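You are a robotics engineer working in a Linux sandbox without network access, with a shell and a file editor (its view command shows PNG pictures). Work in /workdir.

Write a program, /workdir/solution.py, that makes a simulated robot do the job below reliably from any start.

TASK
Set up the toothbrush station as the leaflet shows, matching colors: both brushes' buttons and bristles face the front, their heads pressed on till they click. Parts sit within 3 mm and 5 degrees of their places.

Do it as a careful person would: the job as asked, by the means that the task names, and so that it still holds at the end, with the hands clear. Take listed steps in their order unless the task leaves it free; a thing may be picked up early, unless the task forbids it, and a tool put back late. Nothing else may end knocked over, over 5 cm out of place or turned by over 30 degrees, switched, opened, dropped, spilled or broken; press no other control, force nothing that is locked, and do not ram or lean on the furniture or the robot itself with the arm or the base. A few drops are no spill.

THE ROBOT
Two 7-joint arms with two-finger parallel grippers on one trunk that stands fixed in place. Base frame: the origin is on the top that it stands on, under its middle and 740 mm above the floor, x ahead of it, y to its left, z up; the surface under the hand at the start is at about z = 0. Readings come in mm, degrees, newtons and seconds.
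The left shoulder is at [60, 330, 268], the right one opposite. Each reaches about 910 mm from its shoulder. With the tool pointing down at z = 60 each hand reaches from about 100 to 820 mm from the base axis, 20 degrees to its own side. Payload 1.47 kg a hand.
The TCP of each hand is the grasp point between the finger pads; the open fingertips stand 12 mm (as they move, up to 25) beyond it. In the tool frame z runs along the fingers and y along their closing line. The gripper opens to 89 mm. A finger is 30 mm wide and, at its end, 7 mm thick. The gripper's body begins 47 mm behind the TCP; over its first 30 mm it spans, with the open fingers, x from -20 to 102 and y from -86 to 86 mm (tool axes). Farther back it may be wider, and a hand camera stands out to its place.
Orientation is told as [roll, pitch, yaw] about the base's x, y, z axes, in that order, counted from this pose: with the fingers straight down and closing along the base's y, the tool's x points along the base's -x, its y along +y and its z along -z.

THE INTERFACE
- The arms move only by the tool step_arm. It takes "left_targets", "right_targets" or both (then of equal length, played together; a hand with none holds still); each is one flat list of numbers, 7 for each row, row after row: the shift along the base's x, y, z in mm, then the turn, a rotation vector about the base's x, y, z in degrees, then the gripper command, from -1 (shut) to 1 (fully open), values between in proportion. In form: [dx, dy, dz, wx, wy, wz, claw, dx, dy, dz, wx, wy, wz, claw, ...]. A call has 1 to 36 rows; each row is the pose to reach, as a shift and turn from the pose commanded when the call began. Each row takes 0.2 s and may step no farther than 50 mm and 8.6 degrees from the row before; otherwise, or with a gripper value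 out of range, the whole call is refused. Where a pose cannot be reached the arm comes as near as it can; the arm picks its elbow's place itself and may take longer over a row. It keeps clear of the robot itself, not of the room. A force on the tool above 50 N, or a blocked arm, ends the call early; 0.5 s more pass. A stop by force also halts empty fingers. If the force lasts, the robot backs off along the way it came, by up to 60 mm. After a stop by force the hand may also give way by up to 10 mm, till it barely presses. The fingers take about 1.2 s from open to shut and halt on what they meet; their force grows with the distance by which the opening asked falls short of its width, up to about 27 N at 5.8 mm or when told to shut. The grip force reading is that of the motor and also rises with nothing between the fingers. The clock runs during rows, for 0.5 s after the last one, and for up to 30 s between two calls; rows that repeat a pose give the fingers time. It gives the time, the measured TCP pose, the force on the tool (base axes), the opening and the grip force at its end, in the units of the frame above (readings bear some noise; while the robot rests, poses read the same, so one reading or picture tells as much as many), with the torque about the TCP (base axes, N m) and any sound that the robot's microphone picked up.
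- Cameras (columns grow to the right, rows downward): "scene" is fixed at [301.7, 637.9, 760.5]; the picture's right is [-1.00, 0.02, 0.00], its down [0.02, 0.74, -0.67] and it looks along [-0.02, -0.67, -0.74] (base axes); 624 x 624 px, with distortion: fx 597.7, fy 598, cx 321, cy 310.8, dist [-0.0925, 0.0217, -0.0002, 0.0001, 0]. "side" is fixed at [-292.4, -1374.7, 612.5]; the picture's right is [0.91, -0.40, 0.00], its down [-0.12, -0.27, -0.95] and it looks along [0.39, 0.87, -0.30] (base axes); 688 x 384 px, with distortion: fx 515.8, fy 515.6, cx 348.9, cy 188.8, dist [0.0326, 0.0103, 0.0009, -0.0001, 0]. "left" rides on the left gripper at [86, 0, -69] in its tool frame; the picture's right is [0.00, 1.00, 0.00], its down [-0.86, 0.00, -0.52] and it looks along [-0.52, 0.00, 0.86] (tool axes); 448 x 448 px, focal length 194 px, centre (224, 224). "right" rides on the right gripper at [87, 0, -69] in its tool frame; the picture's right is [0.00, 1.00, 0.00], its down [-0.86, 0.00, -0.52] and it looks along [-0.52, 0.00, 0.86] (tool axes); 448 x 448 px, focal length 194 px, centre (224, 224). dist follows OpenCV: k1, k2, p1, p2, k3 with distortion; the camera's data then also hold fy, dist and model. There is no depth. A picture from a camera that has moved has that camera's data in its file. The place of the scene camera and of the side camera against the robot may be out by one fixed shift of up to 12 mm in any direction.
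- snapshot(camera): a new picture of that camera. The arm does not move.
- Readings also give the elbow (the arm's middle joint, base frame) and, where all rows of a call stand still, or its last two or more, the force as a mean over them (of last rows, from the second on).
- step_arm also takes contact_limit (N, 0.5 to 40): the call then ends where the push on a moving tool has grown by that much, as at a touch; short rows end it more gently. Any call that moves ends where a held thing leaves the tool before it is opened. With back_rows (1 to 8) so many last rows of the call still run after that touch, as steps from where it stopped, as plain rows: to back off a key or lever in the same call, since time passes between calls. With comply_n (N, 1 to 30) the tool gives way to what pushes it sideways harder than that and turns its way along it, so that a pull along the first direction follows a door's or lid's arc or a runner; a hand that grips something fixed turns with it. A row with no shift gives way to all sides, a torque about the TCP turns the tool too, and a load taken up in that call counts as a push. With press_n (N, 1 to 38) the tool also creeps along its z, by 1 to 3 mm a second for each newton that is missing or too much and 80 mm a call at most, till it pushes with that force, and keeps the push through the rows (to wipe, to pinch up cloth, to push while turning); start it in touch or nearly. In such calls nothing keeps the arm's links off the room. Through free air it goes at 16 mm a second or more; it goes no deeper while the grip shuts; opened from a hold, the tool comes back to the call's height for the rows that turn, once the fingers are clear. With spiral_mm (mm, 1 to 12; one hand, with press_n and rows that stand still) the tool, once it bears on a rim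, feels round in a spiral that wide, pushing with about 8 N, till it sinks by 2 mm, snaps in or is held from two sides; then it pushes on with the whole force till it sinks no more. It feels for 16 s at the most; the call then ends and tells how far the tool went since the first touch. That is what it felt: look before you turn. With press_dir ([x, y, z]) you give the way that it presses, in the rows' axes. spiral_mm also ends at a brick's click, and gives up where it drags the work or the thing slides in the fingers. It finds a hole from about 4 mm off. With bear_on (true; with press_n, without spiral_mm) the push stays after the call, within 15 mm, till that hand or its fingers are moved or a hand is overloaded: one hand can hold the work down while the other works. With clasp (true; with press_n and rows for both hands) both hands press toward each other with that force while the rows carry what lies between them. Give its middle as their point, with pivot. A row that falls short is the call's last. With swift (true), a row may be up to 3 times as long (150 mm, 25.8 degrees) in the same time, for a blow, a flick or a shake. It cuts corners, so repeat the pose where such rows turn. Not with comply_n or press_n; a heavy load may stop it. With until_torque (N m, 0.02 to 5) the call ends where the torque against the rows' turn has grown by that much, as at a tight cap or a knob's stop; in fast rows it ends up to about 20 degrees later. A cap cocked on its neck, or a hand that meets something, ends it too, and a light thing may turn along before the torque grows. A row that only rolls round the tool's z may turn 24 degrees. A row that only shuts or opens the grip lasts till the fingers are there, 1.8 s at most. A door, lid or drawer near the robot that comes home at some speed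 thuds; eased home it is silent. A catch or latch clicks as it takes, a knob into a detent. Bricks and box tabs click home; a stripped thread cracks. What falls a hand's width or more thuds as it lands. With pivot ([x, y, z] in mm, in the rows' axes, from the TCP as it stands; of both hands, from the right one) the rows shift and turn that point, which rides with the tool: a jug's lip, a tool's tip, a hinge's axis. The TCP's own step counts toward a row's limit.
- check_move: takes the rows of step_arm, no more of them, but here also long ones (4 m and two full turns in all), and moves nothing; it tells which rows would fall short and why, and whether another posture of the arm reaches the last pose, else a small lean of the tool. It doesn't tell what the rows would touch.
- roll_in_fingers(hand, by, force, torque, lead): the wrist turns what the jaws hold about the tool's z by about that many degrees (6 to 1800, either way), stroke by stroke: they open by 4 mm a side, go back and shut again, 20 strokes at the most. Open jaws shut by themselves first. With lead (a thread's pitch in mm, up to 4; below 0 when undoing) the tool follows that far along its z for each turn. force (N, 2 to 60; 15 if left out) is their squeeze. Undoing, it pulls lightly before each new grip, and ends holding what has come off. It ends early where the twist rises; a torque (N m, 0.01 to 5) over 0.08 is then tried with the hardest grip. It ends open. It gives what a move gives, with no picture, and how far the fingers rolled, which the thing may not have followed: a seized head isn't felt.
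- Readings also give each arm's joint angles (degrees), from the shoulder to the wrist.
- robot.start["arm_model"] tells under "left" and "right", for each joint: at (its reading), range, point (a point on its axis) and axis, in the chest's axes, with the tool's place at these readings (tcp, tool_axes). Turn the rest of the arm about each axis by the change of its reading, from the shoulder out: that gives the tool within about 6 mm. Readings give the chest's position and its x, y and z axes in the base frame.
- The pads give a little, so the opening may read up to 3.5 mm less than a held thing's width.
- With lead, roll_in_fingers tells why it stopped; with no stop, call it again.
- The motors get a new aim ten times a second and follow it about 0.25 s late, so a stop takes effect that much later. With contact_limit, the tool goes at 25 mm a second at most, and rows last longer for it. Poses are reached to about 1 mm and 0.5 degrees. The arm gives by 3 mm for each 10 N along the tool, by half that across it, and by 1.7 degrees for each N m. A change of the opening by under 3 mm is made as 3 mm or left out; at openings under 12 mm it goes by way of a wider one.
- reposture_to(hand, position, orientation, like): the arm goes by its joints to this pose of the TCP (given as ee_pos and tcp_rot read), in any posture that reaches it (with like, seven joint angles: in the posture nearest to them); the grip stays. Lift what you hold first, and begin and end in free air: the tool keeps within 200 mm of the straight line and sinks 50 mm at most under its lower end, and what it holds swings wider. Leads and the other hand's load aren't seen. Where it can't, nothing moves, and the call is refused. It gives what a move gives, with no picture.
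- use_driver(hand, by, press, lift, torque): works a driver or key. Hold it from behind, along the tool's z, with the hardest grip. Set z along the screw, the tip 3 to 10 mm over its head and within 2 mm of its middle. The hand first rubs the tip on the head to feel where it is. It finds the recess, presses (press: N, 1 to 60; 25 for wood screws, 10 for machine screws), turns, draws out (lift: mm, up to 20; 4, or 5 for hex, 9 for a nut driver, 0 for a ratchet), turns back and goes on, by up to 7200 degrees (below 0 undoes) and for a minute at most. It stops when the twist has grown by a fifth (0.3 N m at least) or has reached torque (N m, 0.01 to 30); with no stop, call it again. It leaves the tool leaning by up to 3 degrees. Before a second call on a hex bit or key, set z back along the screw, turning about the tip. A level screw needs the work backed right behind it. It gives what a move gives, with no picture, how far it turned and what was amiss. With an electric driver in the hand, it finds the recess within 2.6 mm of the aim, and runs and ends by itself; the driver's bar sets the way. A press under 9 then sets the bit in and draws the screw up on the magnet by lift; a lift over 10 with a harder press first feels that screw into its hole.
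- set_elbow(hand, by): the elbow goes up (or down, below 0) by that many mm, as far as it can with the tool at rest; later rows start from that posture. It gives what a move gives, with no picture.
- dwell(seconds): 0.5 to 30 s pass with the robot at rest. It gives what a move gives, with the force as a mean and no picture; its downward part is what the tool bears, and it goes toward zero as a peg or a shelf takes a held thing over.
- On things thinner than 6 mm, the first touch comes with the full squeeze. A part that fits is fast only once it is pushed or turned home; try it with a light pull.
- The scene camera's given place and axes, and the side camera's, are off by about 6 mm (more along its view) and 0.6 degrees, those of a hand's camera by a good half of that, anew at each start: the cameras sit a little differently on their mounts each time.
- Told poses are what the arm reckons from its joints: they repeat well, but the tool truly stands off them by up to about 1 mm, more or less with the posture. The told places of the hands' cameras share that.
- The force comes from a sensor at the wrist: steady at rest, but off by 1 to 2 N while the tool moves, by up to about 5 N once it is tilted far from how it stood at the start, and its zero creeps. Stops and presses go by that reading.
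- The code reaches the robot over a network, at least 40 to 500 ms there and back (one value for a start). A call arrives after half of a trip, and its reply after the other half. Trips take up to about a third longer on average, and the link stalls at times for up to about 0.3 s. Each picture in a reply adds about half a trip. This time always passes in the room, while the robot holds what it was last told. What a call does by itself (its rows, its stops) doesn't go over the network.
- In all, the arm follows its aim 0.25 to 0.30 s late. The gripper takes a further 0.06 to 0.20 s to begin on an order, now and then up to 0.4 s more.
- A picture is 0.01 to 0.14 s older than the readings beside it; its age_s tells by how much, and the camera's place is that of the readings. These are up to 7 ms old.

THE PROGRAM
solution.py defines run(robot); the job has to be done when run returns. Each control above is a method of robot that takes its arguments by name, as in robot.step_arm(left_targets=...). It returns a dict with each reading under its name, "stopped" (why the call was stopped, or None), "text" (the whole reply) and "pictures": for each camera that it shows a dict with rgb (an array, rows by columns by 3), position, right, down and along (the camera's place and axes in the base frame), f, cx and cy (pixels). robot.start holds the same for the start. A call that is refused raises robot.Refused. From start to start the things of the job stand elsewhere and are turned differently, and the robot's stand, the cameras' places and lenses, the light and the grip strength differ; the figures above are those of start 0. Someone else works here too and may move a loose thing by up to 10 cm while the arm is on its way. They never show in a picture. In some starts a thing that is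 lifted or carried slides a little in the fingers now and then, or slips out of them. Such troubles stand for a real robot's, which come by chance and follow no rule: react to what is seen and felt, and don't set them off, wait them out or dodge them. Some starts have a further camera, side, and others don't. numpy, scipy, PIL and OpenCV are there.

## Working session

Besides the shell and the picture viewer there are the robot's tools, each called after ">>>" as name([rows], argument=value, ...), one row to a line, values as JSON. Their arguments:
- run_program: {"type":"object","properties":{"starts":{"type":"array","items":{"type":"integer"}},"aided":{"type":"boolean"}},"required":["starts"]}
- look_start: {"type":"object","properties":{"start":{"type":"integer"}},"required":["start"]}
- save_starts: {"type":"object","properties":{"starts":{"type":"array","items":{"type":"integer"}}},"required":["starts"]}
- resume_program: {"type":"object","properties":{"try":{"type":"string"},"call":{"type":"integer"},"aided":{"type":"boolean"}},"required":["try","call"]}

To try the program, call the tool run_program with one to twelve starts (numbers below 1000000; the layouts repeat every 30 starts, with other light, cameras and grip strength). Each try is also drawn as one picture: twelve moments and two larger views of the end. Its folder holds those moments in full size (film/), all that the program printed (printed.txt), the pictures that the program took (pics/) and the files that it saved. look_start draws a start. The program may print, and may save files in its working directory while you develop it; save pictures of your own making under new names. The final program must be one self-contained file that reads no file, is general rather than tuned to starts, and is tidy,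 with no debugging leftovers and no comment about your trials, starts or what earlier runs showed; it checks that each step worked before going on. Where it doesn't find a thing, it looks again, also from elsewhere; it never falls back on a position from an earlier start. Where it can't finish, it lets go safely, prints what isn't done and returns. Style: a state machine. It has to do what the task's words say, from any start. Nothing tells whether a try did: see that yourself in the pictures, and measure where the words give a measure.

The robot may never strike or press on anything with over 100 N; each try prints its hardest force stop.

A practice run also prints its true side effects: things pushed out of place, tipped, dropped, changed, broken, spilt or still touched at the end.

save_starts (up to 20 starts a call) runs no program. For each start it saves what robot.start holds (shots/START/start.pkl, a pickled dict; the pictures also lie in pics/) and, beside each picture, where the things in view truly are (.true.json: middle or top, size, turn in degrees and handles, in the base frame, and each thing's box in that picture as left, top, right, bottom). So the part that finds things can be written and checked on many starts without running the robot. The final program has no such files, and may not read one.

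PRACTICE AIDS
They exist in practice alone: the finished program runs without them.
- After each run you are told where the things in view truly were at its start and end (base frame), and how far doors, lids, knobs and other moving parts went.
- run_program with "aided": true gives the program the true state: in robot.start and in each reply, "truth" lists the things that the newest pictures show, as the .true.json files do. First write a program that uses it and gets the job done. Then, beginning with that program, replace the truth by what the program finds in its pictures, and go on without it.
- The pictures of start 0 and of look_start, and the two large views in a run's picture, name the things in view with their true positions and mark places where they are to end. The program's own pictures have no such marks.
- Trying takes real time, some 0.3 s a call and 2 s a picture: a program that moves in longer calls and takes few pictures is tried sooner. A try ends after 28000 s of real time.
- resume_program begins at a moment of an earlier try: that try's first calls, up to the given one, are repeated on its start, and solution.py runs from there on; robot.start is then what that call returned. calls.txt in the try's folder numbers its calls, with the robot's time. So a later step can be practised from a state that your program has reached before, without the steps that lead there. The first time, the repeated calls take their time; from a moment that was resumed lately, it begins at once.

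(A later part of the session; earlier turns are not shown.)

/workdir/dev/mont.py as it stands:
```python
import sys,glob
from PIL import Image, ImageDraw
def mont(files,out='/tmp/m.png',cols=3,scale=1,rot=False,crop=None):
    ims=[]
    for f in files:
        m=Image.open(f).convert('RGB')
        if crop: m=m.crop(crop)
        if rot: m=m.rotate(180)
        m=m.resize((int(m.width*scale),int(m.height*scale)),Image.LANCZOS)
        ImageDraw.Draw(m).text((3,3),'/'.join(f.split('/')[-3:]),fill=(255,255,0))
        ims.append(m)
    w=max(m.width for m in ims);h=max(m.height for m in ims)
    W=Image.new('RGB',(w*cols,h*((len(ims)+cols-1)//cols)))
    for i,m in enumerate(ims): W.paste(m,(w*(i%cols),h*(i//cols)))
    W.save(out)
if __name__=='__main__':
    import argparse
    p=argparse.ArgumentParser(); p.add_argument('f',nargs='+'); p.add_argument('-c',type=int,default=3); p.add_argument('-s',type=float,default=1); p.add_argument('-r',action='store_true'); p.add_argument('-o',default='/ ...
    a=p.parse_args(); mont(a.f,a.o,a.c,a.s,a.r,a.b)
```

>>> run_program(starts=[9,0], aided=true)

```text
start 9: the program ran to its end; ended at 47 s after 43 calls; force stops 0; side effects: none; picture: runs/015_start9/film.png
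truly, at the start (base frame, mm): blue toothbrush handle middle [428.0, 340.0, 91.0], turned -70.0 degrees; pink toothbrush handle middle [428.0, 260.0, 91.0], turned -115.0 degrees; green brush head middle [356.0, -130.0, 48.0], turned -90.0 degrees; yellow brush head middle [276.0, -130.0, 48.0], turned -90.0 degrees; brush head cover middle [435.0, -128.0, 64.0], turned 100.0 degrees; upturned gargle cup middle [215.0, 349.0, 48.0], turned -37.0 degrees; sand timer middle [359.0, 241.0, 48.0], turned -108.0 degrees; drip drawer middle [252.0, 235.0, 18.0], turned -90.0 degrees; blue brush head middle [276.0, -199.0, 48.0], turned -110.0 degrees; pink brush head middle [356.0, -201.0, 48.0], turned -65.0 degrees; toothbrush station base middle [398.0, 70.0, 34.0], turned -90.0 degrees; toothbrush board middle [358.0, 70.0, 11.0], turned -90.0 degrees; toothbrush station leaflet middle [641.0, 63.0, 133.0], turned -92.0 degrees; lavender guest soap middle [417.0, 530.0, 19.0], turned -86.0 degrees; lavender guest soap middle [483.0, 530.0, 19.0], turned -93.0 degrees
truly, at the end (base frame, mm): blue toothbrush handle middle [428.0, 340.0, 91.0], turned -70.0 degrees; pink toothbrush handle middle [428.0, 260.0, 91.0], turned -115.0 degrees; green brush head middle [356.0, -130.0, 48.0], turned -90.0 degrees; yellow brush head middle [276.0, -130.0, 48.0], turned -90.0 degrees; brush head cover middle [435.0, -128.0, 64.0], turned 100.0 degrees; upturned gargle cup middle [215.0, 349.0, 48.0], turned -37.0 degrees; sand timer middle [359.0, 241.0, 48.0], turned -108.0 degrees; drip drawer middle [252.0, 235.0, 18.0], turned -90.0 degrees; blue brush head middle [276.0, -199.0, 48.0], turned -110.0 degrees; pink brush head middle [356.0, -201.0, 48.0], turned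 -65.0 degrees; blue guest towel middle [349.0, -452.0, 22.0], its own corners [[425.0, -549.0, 3.0], [329.0, -486.0, 3.0], [217.0, -489.0, 34.0], [402.0, -305.0, 13.0]], 30% lying open; lavender guest soap middle [417.0, 530.0, 19.0], turned -86.0 degrees; lavender guest soap middle [483.0, 530.0, 19.0], turned -93.0 degrees; bamboo drain grid middle [450.0, 628.0, 19.0], turned -2.0 degrees
other arm; short by 66.0 mm and 12.0 degrees; another posture of the arm reaches the last pose)
      #33 check right hand would fall short: row 3, 4, 5, 6 (row 3: the arm would meet the other arm; short by 82.0 mm and 4.0 degrees; another posture of the arm reaches the last pose)
      #34 check right hand would fall short: row 3, 4 (row 3: the arm would meet the other arm; short by 66.0 mm and 12.0 degrees; another posture of the arm reaches the last pose)
      #35 check right hand would fall short: row 3, 4, 5, 6, 7 (row 3: the arm would meet the other arm; short by 96.0 mm and 5.0 degrees; no clear posture reaches the last pose from here; it does with the tool turned by [-10.0, 11.0, -2.0] degrees about the base axes)
      #36 check right hand would fall short: row 3, 4, 5, 6 (row 3: the arm would meet the other arm; short by 82.0 mm and 4.0 degrees; another posture of the arm reaches the last pose)
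      #37 check right hand would fall short: row 3, 4 (row 3: the arm would meet the other arm; short by 66.0 mm and 12.0 degrees; another posture of the arm reaches the last pose)
      #38 check right hand would fall short: row 3, 4, 5, 6, 7 (row 3: the arm would meet the other arm; short by 82.0 mm and 4.0 degrees; no clear posture reaches the last pose from here; it does with the tool turned by [-4.0, 14.0, 0.0] degrees about the base axes)
      #39 check right hand would fall short: row 3, 4 (row 3: the arm would meet the other arm; short by 66.0 mm and 12.0 degrees; another posture of the arm reaches the last pose)
      #40 check right hand would fall short: row 3, 4, 5, 6, 7, 8 (row 3: the arm would meet the other arm; short by 27.0 mm and 5.0 degrees; no clear posture reaches the last pose from here; it does with the tool turned by [15.0, 0.0, 3.0] degrees about the base axes)
      #41 check right hand would fall short: row 3, 4 (row 3: the arm would meet the other arm; short by 66.0 mm and 12.0 degrees; another posture of the arm reaches the last pose)
      #42 check right hand would fall short: row 3, 4, 5, 6 (row 3: the arm would meet the other arm; short by 96.0 mm and 5.0 degrees; another posture of the arm reaches the last pose)
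   34   209 CHOOSE    1.3s 
      #43 l rows 21 lim None at [329.7, 399.9, 379.4] [-0.2, -0.1, 50.4] miss [-0.3 -0.1 -0.6] F [0.0, 0.1, 0.1] gap 88.8 elb 524 J7 -130  
Not in place: drawer, sand timer, green head, yellow head, cover, cup, pink handle, blue handle, blue head, pink head
   48   227 FINISH    0.0s

start 0: the program ran to its end; ended at 102 s after 39 calls; force stops 0; side effects: none; picture: runs/015_start0/film.png
truly, at the start (base frame, mm): blue toothbrush handle middle [378.0, 240.0, 91.0], turned -70.0 degrees; pink toothbrush handle middle [378.0, 160.0, 91.0], turned -115.0 degrees; green brush head middle [306.0, -230.0, 48.0], turned -90.0 degrees; yellow brush head middle [226.0, -230.0, 48.0], turned -90.0 degrees; brush head cover middle [414.0, -267.0, 64.0], turned 28.0 degrees; upturned gargle cup middle [231.0, 343.0, 48.0], turned 135.0 degrees; sand timer middle [444.0, 287.0, 48.0], turned 100.0 degrees; drip drawer middle [138.0, 132.0, 17.0], turned 140.0 degrees; blue brush head middle [226.0, -299.0, 49.0], turned -110.0 degrees; pink brush head middle [306.0, -301.0, 49.0], turned -65.0 degrees; toothbrush station base middle [348.0, -30.0, 34.0], turned -90.0 degrees; toothbrush station leaflet middle [590.0, -49.0, 133.0], turned -90.0 degrees; toothbrush board middle [308.0, -30.0, 11.0], turned -90.0 degrees
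truly, at the end (base frame, mm): blue toothbrush handle middle [378.0, 240.0, 91.0], turned -70.0 degrees; pink toothbrush handle middle [378.0, 160.0, 91.0], turned -115.0 degrees; green brush head middle [306.0, -230.0, 48.0], turned -90.0 degrees; yellow brush head middle [226.0, -230.0, 48.0], turned -90.0 degrees; brush head cover middle [414.0, -267.0, 64.0], turned 28.0 degrees; upturned gargle cup middle [231.0, 343.0, 48.0], turned 135.0 degrees; sand timer middle [444.0, 287.0, 48.0], turned 100.0 degrees; drip drawer middle [138.0, 132.0, 17.0], turned 140.0 degrees; blue brush head middle [226.0, -299.0, 49.0], turned -110.0 degrees; pink brush head middle [306.0, -301.0, 49.0], turned -65.0 degrees; lavender guest soap middle [367.0, 430.0, 19.0], turned -86.0 degrees; lavender guest soap middle [433.0, 430.0, 19.0], turned -93.0 degrees; blue guest towel middle [299.0, -552.0, 22.0], its own corners [[375.0, -650.0, 3.0], [279.0, -586.0, 3.0], [167.0, -589.0, 34.0], [352.0, -405.0, 13.0]], 30% lying open; china soap dish middle [525.0, 480.0, 18.0], turned -90.0 degrees; soap board middle [513.0, 480.0, 4.0], turned -90.0 degrees
.0, 0.1, -169.9] miss [0.4 0.3 0. ] F [0.0, 0.2, -0.1] gap 88.8 elb 455 J7 0  
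      #27 picture right 
      #28 r rows 21 lim None at [330.0, -399.7, 379.9] [0.0, -0.1, -50.1] miss [ 0.   0.3 -0.1] F [0.1, 0.1, -0.2] gap 88.8 elb 511 J7 -122  
      #29 l rows 11 lim None at [202.9, 220.7, 259.7] [0.0, -0.2, 14.9] miss [-0.5  0.7 -0.3] F [-0.3, 0.1, 0.0] gap 88.8 elb 441 J7 -123  
      #30 picture left 
      #31 l rows 9 lim None at [143.4, 80.0, 235.4] [0.1, -25.0, 5.1] miss [-0.  -0.   0.4] F [-0.1, 0.2, 0.0] gap 88.8 elb 477 J7 -102  
      #32 picture left 
      #33 l rows 17 lim None at [263.8, 29.9, 235.5] [0.0, 0.0, 89.9] miss [ 0.4 -0.1  0.5] F [-0.1, 0.0, -0.2] gap 88.8 elb 551 J7 -48  
      #34 picture left 
      #35 l rows 16 lim None at [243.6, 160.0, 239.8] [0.2, 0.2, 170.0] miss [ 0.2 -0.  -0.2] F [-0.2, 0.2, 0.0] gap 88.8 elb 471 J7 6  
      #36 picture left 
   92   400 FIND      2.2s 
        board err [ 0.4  0.  -7.5] yaw -0.1 lean 0.1/0
        base err [ 0.4  0.1 -0.8] yaw -0.1 lean 0.1/0
        drawer err [-10.7 -11.3  -0.2] yaw 177.5 lean 9.7/7
        sand timer err [ 1.   0.2 -0.4] lean 0.1/0
        green head err [-0.1 -0.1 -1.4] yaw 1.5 lean 0.2/0
        yellow head err [-0.1  0.1 -1.4] yaw -0.7 lean 0.0/0
        cover err [ 0.2 -0.2 -1.6] lean 0.4/0
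        cup err [ 0.8  0.6 -0.8] lean 0.1/0
        pink handle err [ 0.3  0.5 -0.5] yaw -0.5 lean 0.2/0
        blue handle err [ 0.6  0.3 -0.7] yaw -1.1 lean 0.2/0
        blue head err [-0.4 -0.3 -2.3] yaw 0.3 lean 0.2/0
        pink head err [-0.2 -0.1 -2.3] yaw -2.3 lean 0.1/0
        mounts [[-2.81, -2.22, -2.64, -0.16, 0.23, 0.15], [0.48, -0.07, -8.65, -0.06, -0.11, -0.31]]
        fits drawer:0.43/1453 drawer:0.44/1451 drawer:0.24/1176 drawer:0.21/1172 drawer:0.21/1232 drawer:0.20/1189 drawer:0.18/1166
      #37 check right hand would fall short: row 2, 3 (row 2: the arm would meet the other arm; short by 85.0 mm and 12.0 degrees; another posture of the arm reaches the last pose)
      #38 check right hand would fall short: row 2, 3 (row 2: the arm would meet the other arm; short by 85.0 mm and 12.0 degrees; another posture of the arm reaches the last pose)
   92   415 CHOOSE    1.4s 
      #39 l rows 21 lim None at [329.9, 400.0, 379.9] [0.1, -0.2, 49.9] miss [-0.1  0.  -0.1] F [0.0, 0.1, 0.0] gap 88.8 elb 514 J7 -123  
Not in place: drawer, sand timer, green head, yellow head, cover, cup, pink handle, blue handle, blue head, pink head
  102   437 FINISH    0.0s
```

```bash
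cd /workdir; grep -v "check right" runs/015_start9/printed.txt | cut -c1-220 | head -70; cat /tmp/mock_a.txt | cut -c1-400
```

```text
    0     1 FIND_STATION 0.6s 
        board err [-5.5 52.6 -5.7] yaw 0.0 lean 0.2/0
        base err [-3.8  1.9 -0.2] yaw -0.2 lean 0.4/0
        mounts [[-2.36, -2.51, 9.51, 0.1, -0.1, 0.02], [2.5, -0.14, 0.89, 0.42, 0.38, 0.15]]
        fits base:0.48/1785 base:0.46/1732 board:0.76/917
      #1 l rows 12 lim None at [329.6, 399.3, 380.4] [0.1, -0.1, 50.1] miss [-0.4 -0.7  0.4] F [-0.1, -0.3, -0.1] gap 88.8 elb 522 J7 -128  
      #2 r rows 8 lim None at [293.7, -178.7, 259.8] [0.2, 0.0, -15.0] miss [-0.5 -0.6 -0.2] F [0.5, 0.1, -0.2] gap 88.8 elb 520 J7 -121  
      #3 picture right 
      #4 r rows 9 lim None at [233.9, -37.9, 235.1] [0.0, -24.9, -4.8] miss [-0.3  0.2  0.1] F [0.2, 0.0, -1.1] gap 88.8 elb 543 J7 -95  
      #5 picture right 
      #6 r rows 17 lim None at [354.2, 12.1, 234.8] [-0.2, -0.1, -90.1] miss [-0.   0.2 -0.2] F [0.0, 0.2, 0.0] gap 88.8 elb 564 J7 -41  
      #7 picture right 
      #8 r rows 16 lim None at [333.9, -117.9, 239.8] [-0.3, 0.3, -170.0] miss [-0.3  0.2 -0.2] F [-0.1, 0.1, -0.1] gap 88.8 elb 556 J7 25  
      #9 picture right 
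      #10 r rows 21 lim None at [330.1, -400.6, 379.8] [-0.1, -0.1, -50.2] miss [ 0.1 -0.6 -0.2] F [-0.2, 0.2, -0.2] gap 88.8 elb 483 J7 -110  
      #11 l rows 10 lim None at [294.1, 321.3, 260.1] [-0.2, 0.1, 14.8] miss [-0.1 -0.6  0.1] F [-0.1, 0.0, 0.1] gap 88.8 elb 481 J7 -146  
      #12 picture left 
      #13 l rows 9 lim None at [234.6, 182.1, 235.0] [0.1, -24.9, 5.0] miss [0.4 0.2 0. ] F [-0.5, 0.0, 0.6] gap 88.8 elb 410 J7 -124  
      #14 picture left 
      #15 l rows 17 lim None at [354.5, 131.7, 235.0] [-0.1, 0.0, 90.1] miss [ 0.3 -0.2  0. ] F [-0.3, -0.1, 0.0] gap 88.8 elb 555 J7 -64  
      #16 picture left 
      #17 l rows 16 lim None at [334.1, 262.4, 239.7] [0.1, 0.2, 169.9] miss [-0.1  0.5 -0.3] F [-0.1, -0.1, -0.2] gap 88.8 elb 520 J7 -10  
      #18 picture left 
   34   163 SURVEY    6.1s 
        board err [ 0.1 48.6 -5.7] yaw 0.1 lean 0.2/0
        base err [0.5 0.6 0.2] yaw 0.0 lean 0.2/0
        drawer err [-0.2  0.9  0.9] yaw 0.2 lean 0.1/0
        sand timer err [0.3 1.  0.8] lean 0.1/0
        green head err [ 0.4  0.1 -0.7] yaw 1.8 lean 0.2/0
        yellow head err [ 0.6  0.2 -1. ] yaw 0.6 lean 0.1/0
        cover err [ 0.7  0.3 -1.5] lean 0.2/0
        cup err [-0.2  1.   0.7] lean 0.2/0
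        pink handle err [0.6 1.  0.6] yaw 179.2 lean 0.1/0
        blue handle err [0.3 1.3 0.3] yaw -0.6 lean 0.1/0
        blue head err [ 0.4 -0.2 -1.1] yaw 0.7 lean 0.1/0
        pink head err [ 0.7  0.1 -1.1] yaw -0.9 lean 0.1/0
        mounts [[-2.86, -0.64, 11.62, -0.34, -0.0, -0.02], [1.1, -0.02, 2.97, -0.12, 0.23, -0.01]]
   34   209 CHOOSE    1.3s 
      #43 l rows 21 lim None at [329.7, 399.9, 379.4] [-0.2, -0.1, 50.4] miss [-0.3 -0.1 -0.6] F [0.0, 0.1, 0.1] gap 88.8 elb 524 J7 -130  
Not in place: drawer, sand timer, green head, yellow head, cover, cup, pink handle, blue handle, blue head, pink head
   48   227 FINISH    0.0s 
Not in place: drawer, sand timer, green head, yellow head, cover, cup, pink handle, blue handle, blue head, pink head
START 0  0 BAD [('drawer', array([143.5, 180.6,   7. , 130. ])), ('sand timer', array([-26. , 323.6,   0. ,   0. ])), ('green head', array([-34. , 126.5,   0. ,   0. ])), ('yellow head', array([-34. , 153.7,   0. ,   0. ])), ('cover', array([-26. , 159.3,   0. ,   0. ])), ('cup', array([-26. , 304.4,   0. ,   0. ])), ('pink handle', array([-26. , 225.1,   0. ,  25. ])), ('blue handle', array([-26.
Not in place: drawer, sand timer, green head, yellow head, cover, cup, pink handle, blue handle, blue head, pink head
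START 1  0 BAD [('drawer', array([164.1, 200.4,   8. ,  59. ])), ('sand timer', array([-26. , 187.2,   0. ,   0. ])), ('green head', array([-34. , 126.5,   0. ,   0. ])), ('yellow head', array([-34. , 153.7,   0. ,   0. ])), ('cover', array([-26. , 230.3,   0. ,   0. ])), ('cup', array([-26. , 280.5,   0. ,   0. ])), ('pink handle', array([-26. , 225.1,   0. ,  25. ])), ('blue handle', array([-26.
The toothbrush station is set up.
START 2  0 ok [] sim 313 pics 42 calls 107 cpu 16 ['set down cover']
The toothbrush station is set up.
START 3  0 ok [] sim 330 pics 42 calls 106 cpu 16 []
The toothbrush station is set up.
START 4  0 ok [] sim 294 pics 40 calls 99 cpu 14 ['touch rim sand timer 1.1']
Not in place: drawer, sand timer, green head, yellow head, cover, cup, pink handle, blue handle, blue head, pink head
START 5  0 BAD [('drawer', array([158.6, 200.5,   5. , 149. ])), ('sand timer', array([-26. , 211.4,   0. ,   0. ])), ('green head', array([-34. , 126.5,   0. ,   0. ])), ('yellow head', array([-34. , 153.7,   0. ,   0. ])), ('cover', array([-26. ,  92.6,   0. ,   0. ])), ('cup', array([-26. , 265.2,   0. ,   0. ])), ('pink handle', array([-26. , 225.1,   0. ,  25. ])), ('blue handle', array([-26.
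Not in place: drawer, sand timer, green head, yellow head, cover, cup, pink handle, blue handle, blue head, pink head
START 6  0 BAD [('drawer', array([125. , 115.1,   0. , 173. ])), ('sand timer', array([-26. , 245.9,   0. ,   0. ])), ('green head', array([-34. , 126.5,   0. ,   0. ])), ('yellow head', array([-34. , 153.7,   0. ,   0. ])), ('cover', array([-26., 142.,   0.,   0.])), ('cup', array([-27. , 262.1,  15. ,   0. ])), ('pink handle', array([-26. , 225.1,   0. ,  25. ])), ('blue handle', array([-26. , 2
Not in place: drawer, sand timer, green head, yellow head, cover, cup, pink handle, blue handle, blue head, pink head
START 7  0 BAD [('drawer', array([113.2, 127. ,   0. , 145. ])), ('sand timer', array([-26. , 275.2,   0. ,   0. ])), ('green head', array([-34. , 126.5,   0. ,   0. ])), ('yellow head', array([-34. , 153.7,   0. ,   0. ])), ('cover', array([-26. , 192.4,   0. ,   0. ])), ('cup', array([-26. , 306.9,   0. ,   0. ])), ('pink handle', array([-26. , 225.1,   0. ,  25. ])), ('blue handle', array([-26.
Not in place: drawer, sand timer, green head, yellow head, cover, cup, pink handle, blue handle, blue head, pink head
START 8  0 BAD [('drawer', array([165.5, 194.1,   6. , 168. ])), ('sand timer', array([-26. , 223.8,   0. ,   0. ])), ('green head', array([-34. , 126.5,   0. ,   0. ])), ('yellow head', array([-34. , 153.7,   0. ,   0. ])), ('cover', array([-26. ,  82.8,   0. ,   0. ])), ('cup', array([-26., 251.,   0.,   0.])), ('pink handle', array([-26. , 225.1,   0. ,  25. ])), ('blue handle', array([-26. , 2
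The toothbrush station is set up.
START 9  0 ok [] sim 298 pics 40 calls 101 cpu 14 ['touch rim sand timer 1.1']
Not in place: drawer, sand timer, green head, yellow head, cover, cup, pink handle, blue handle, blue head, pink head
START 10  0 BAD [('drawer', array([137.1, 137.9,   7. , 150. ])), ('sand timer', array([-26. , 185.9,   0. ,   0. ])), ('green head', array([-34. , 126.5,   0. ,   0. ])), ('yellow head', array([-34. , 153.7,   0. ,   0. ])), ('cover', array([-26. , 221.2,   0. ,   0. ])), ('cup', array([-26. , 271.3,   0. ,   0. ])), ('pink handle', array([-26. , 225.1,   0. ,  25. ])), ('blue handle', array([-26
The toothbrush station is set up.
START 11  0 ok [] sim 337 pics 47 calls 109 cpu 14 []
The toothbrush station is set up.
START 12  0 ok [] sim 335 pics 44 calls 107 cpu 16 []
The toothbrush station is set up.
START 13  0 ok [] sim 296 pics 39 calls 99 cpu 14 []
Not in place: drawer, sand timer, green head, yellow head, cover, cup, pink handle, blue handle, blue head, pink head
START 14  0 BAD [('drawer', array([198.7, 187.7,   6. ,  43. ])), ('sand timer', array([-26. ,  64.8,   0. ,   0. ])), ('green head', array([-34. , 126.5,   0. ,   0. ])), ('yellow head', array([-34. , 153.7,   0. ,   0. ])), ('cover', array([-26. , 226.4,   0. ,   0. ])), ('cup', array([-26. , 323.8,   0. ,   0. ])), ('pink handle', array([-26. , 225.1,   0. ,  25. ])), ('blue handle', array([-26
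The toothbrush station is set up.
START 15  0 ok [] sim 341 pics 47 calls 109 cpu 17 []
Not in place: drawer, sand timer, green head, yellow head, cover, cup, pink handle, blue handle, blue head, pink head
START 16  0 BAD [('drawer', array([ 99.4, 192.8,  91.1, 179.4])), ('sand timer', array([-26. , 273.6,   0. ,   0. ])), ('green head', array([-34. , 126.5,   0. ,   0. ])), ('yellow head', array([-34. , 153.7,   0. ,   0. ])), ('cover', array([-26. , 111.5,   0. ,   0. ])), ('cup', array([-26. , 307.6,   0. ,   0. ])), ('pink handle', array([-26. , 225.1,   0. ,  25. ])), ('blue handle', array([-26
The toothbrush station is set up.
START 17  0 ok [] sim 311 pics 40 calls 102 cpu 14 []
Not in place: drawer, sand timer, green head, yellow head, cover, cup, pink handle, blue handle, blue head, pink head
START 18  0 BAD [('drawer', array([103. , 130.1,   0. , 173. ])), ('sand timer', array([-26., 296.,   0.,   0.])), ('green head', array([-34. , 126.5,   0. ,   0. ])), ('yellow head', array([-34. , 153.7,   0. ,   0. ])), ('cover', array([-26. , 177.2,   0. ,   0. ])), ('cup', array([ -6.2, 282. ,  90. ,   0. ])), ('pink handle', array([-26. , 225.1,   0. ,  25. ])), ('blue handle', array([-26. , 
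The toothbrush station is set up.
START 19  0 ok [] sim 298 pics 39 calls 99 cpu 15 []
The toothbrush station is set up.
START 20  0 ok [] sim 394 pics 54 calls 124 cpu 19 ['set down cover']
Not in place: drawer, sand timer, green head, yellow head, cover, cup, pink handle, blue handle, blue head, pink head
START 21  0 BAD [('drawer', array([174.5, 166.5,   9. ,  29. ])), ('sand timer', array([-26.,  75.,   0.,   0.])), ('green head', array([-34. , 126.5,   0. ,   0. ])), ('yellow head', array([-34. , 153.7,   0. ,   0. ])), ('cover', array([-26. , 120.7,   0. ,   0. ])), ('cup', array([-26. , 299.7,   0. ,   0. ])), ('pink handle', array([-26. , 225.1,   0. ,  25. ])), ('blue handle', array([-26. , 
Not in place: drawer, sand timer, green head, yellow head, cover, cup, pink handle, blue handle, blue head, pink head
START 22  0 BAD [('drawer', array([164.5, 153. ,   5. , 119. ])), ('sand timer', array([-26. ,  69.1,   0. ,   0. ])), ('green head', array([-34. , 126.5,   0. ,   0. ])), ('yellow head', array([-34. , 153.7,   0. ,   0. ])), ('cover', array([-26. , 121.3,   0. ,   0. ])), ('cup', array([-26. , 311.1,   0. ,   0. ])), ('pink handle', array([-26. , 225.1,   0. ,  25. ])), ('blue handle', array([-26
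Not in place: drawer, sand timer, green head, yellow head, cover, cup, pink handle, blue handle, blue head, pink head
START 23  0 BAD [('drawer', array([170.3, 140. ,   7. ,  89. ])), ('sand timer', array([-26. , 269.2,   0. ,   0. ])), ('green head', array([-34. , 126.5,   0. ,   0. ])), ('yellow head', array([-34. , 153.7,   0. ,   0. ])), ('cover', array([-26. , 217.9,   0. ,   0. ])), ('cup', array([-26. , 267.6,   0. ,   0. ])), ('pink handle', array([-26. , 225.1,   0. ,  25. ])), ('blue handle', array([-26
```

```bash
cd /workdir; python dev/mont.py -r -c 4 -s 1 $(ls runs/015_start0/pics/*.png | grep -v /000_ | head -8)
```

```text
(no output)
```

View /tmp/m.png

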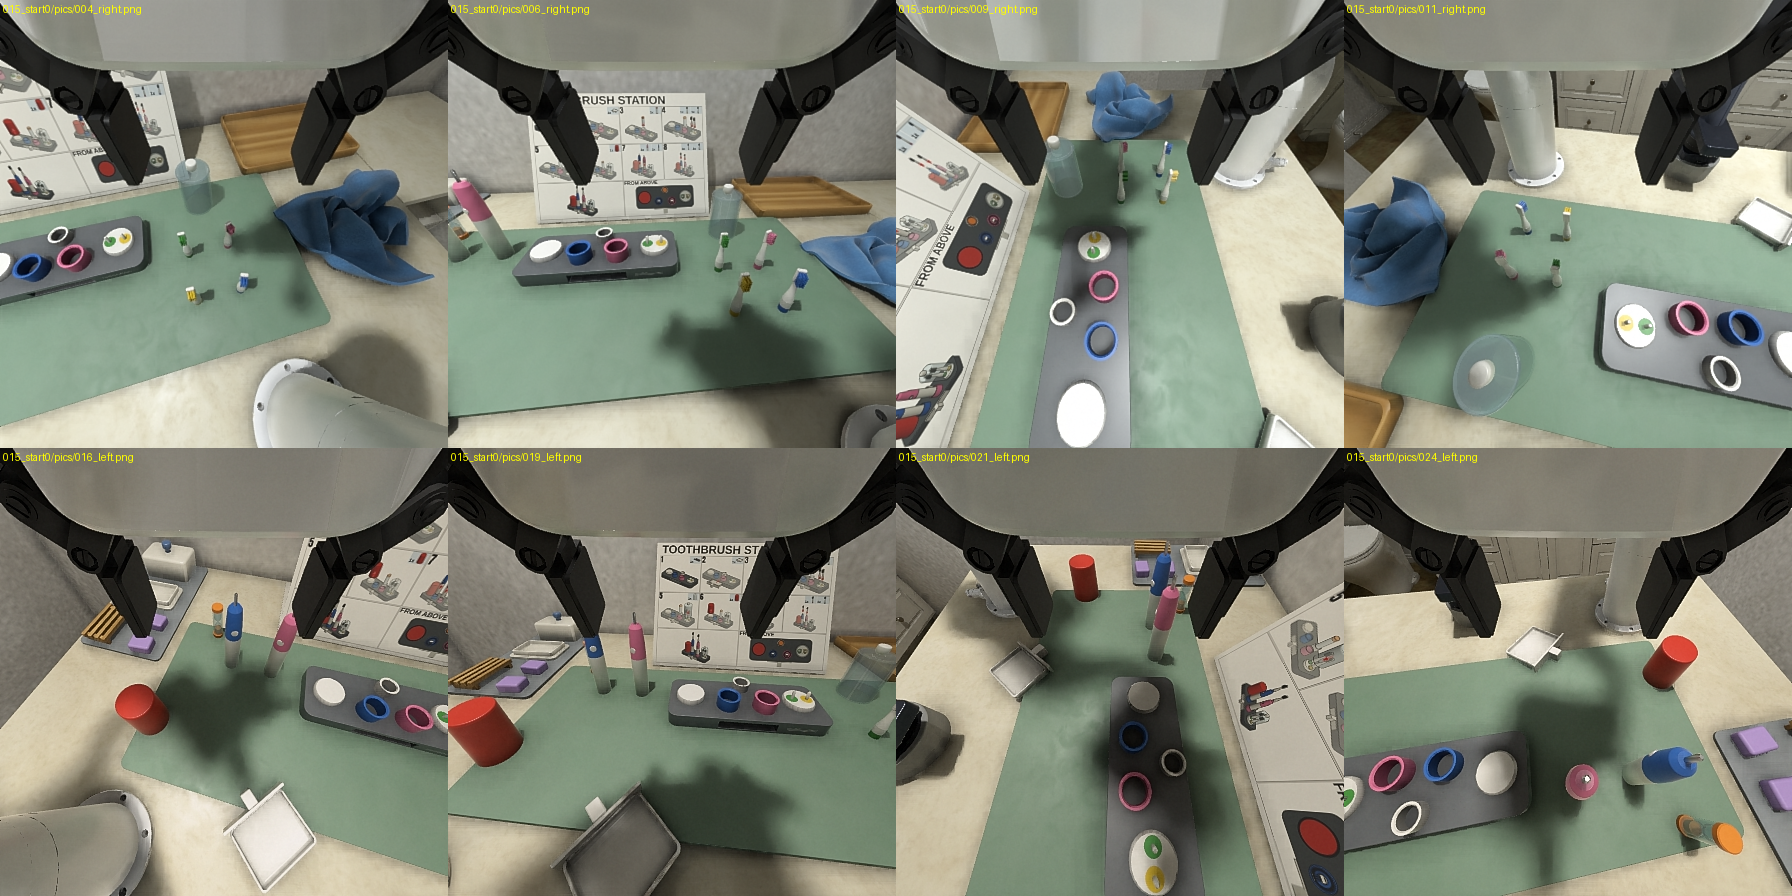

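```bash
cd /workdir; wc -l src/*.py dev/*.py
```

```text
   180 src/a_geom.py
   164 src/b_things.py
   341 src/c_sight.py
   198 src/d_scene.py
   120 src/e_arms.py
   265 src/f_plan.py
   362 src/g_job.py
    39 dev/base.py
     4 dev/build.py
    28 dev/colors.py
     7 dev/d_.py
    47 dev/dv.py
    11 dev/e1.py
    27 dev/e2.py
    24 dev/e3.py
    35 dev/e4.py
    26 dev/e5.py
    28 dev/e6.py
    38 dev/e7.py
    47 dev/e8.py
    15 dev/e9.py
     6 dev/ed.py
    14 dev/lay.py
     7 dev/lib.py
    35 dev/m1.py
    50 dev/m2.py
   117 dev/meas.py
   226 dev/mock.py
    19 dev/mont.py
    68 dev/rec.py
    18 dev/rect.py
    10 dev/t1.py
    27 dev/t2.py
    30 dev/t3.py
    28 dev/t4.py
  2661 total
```

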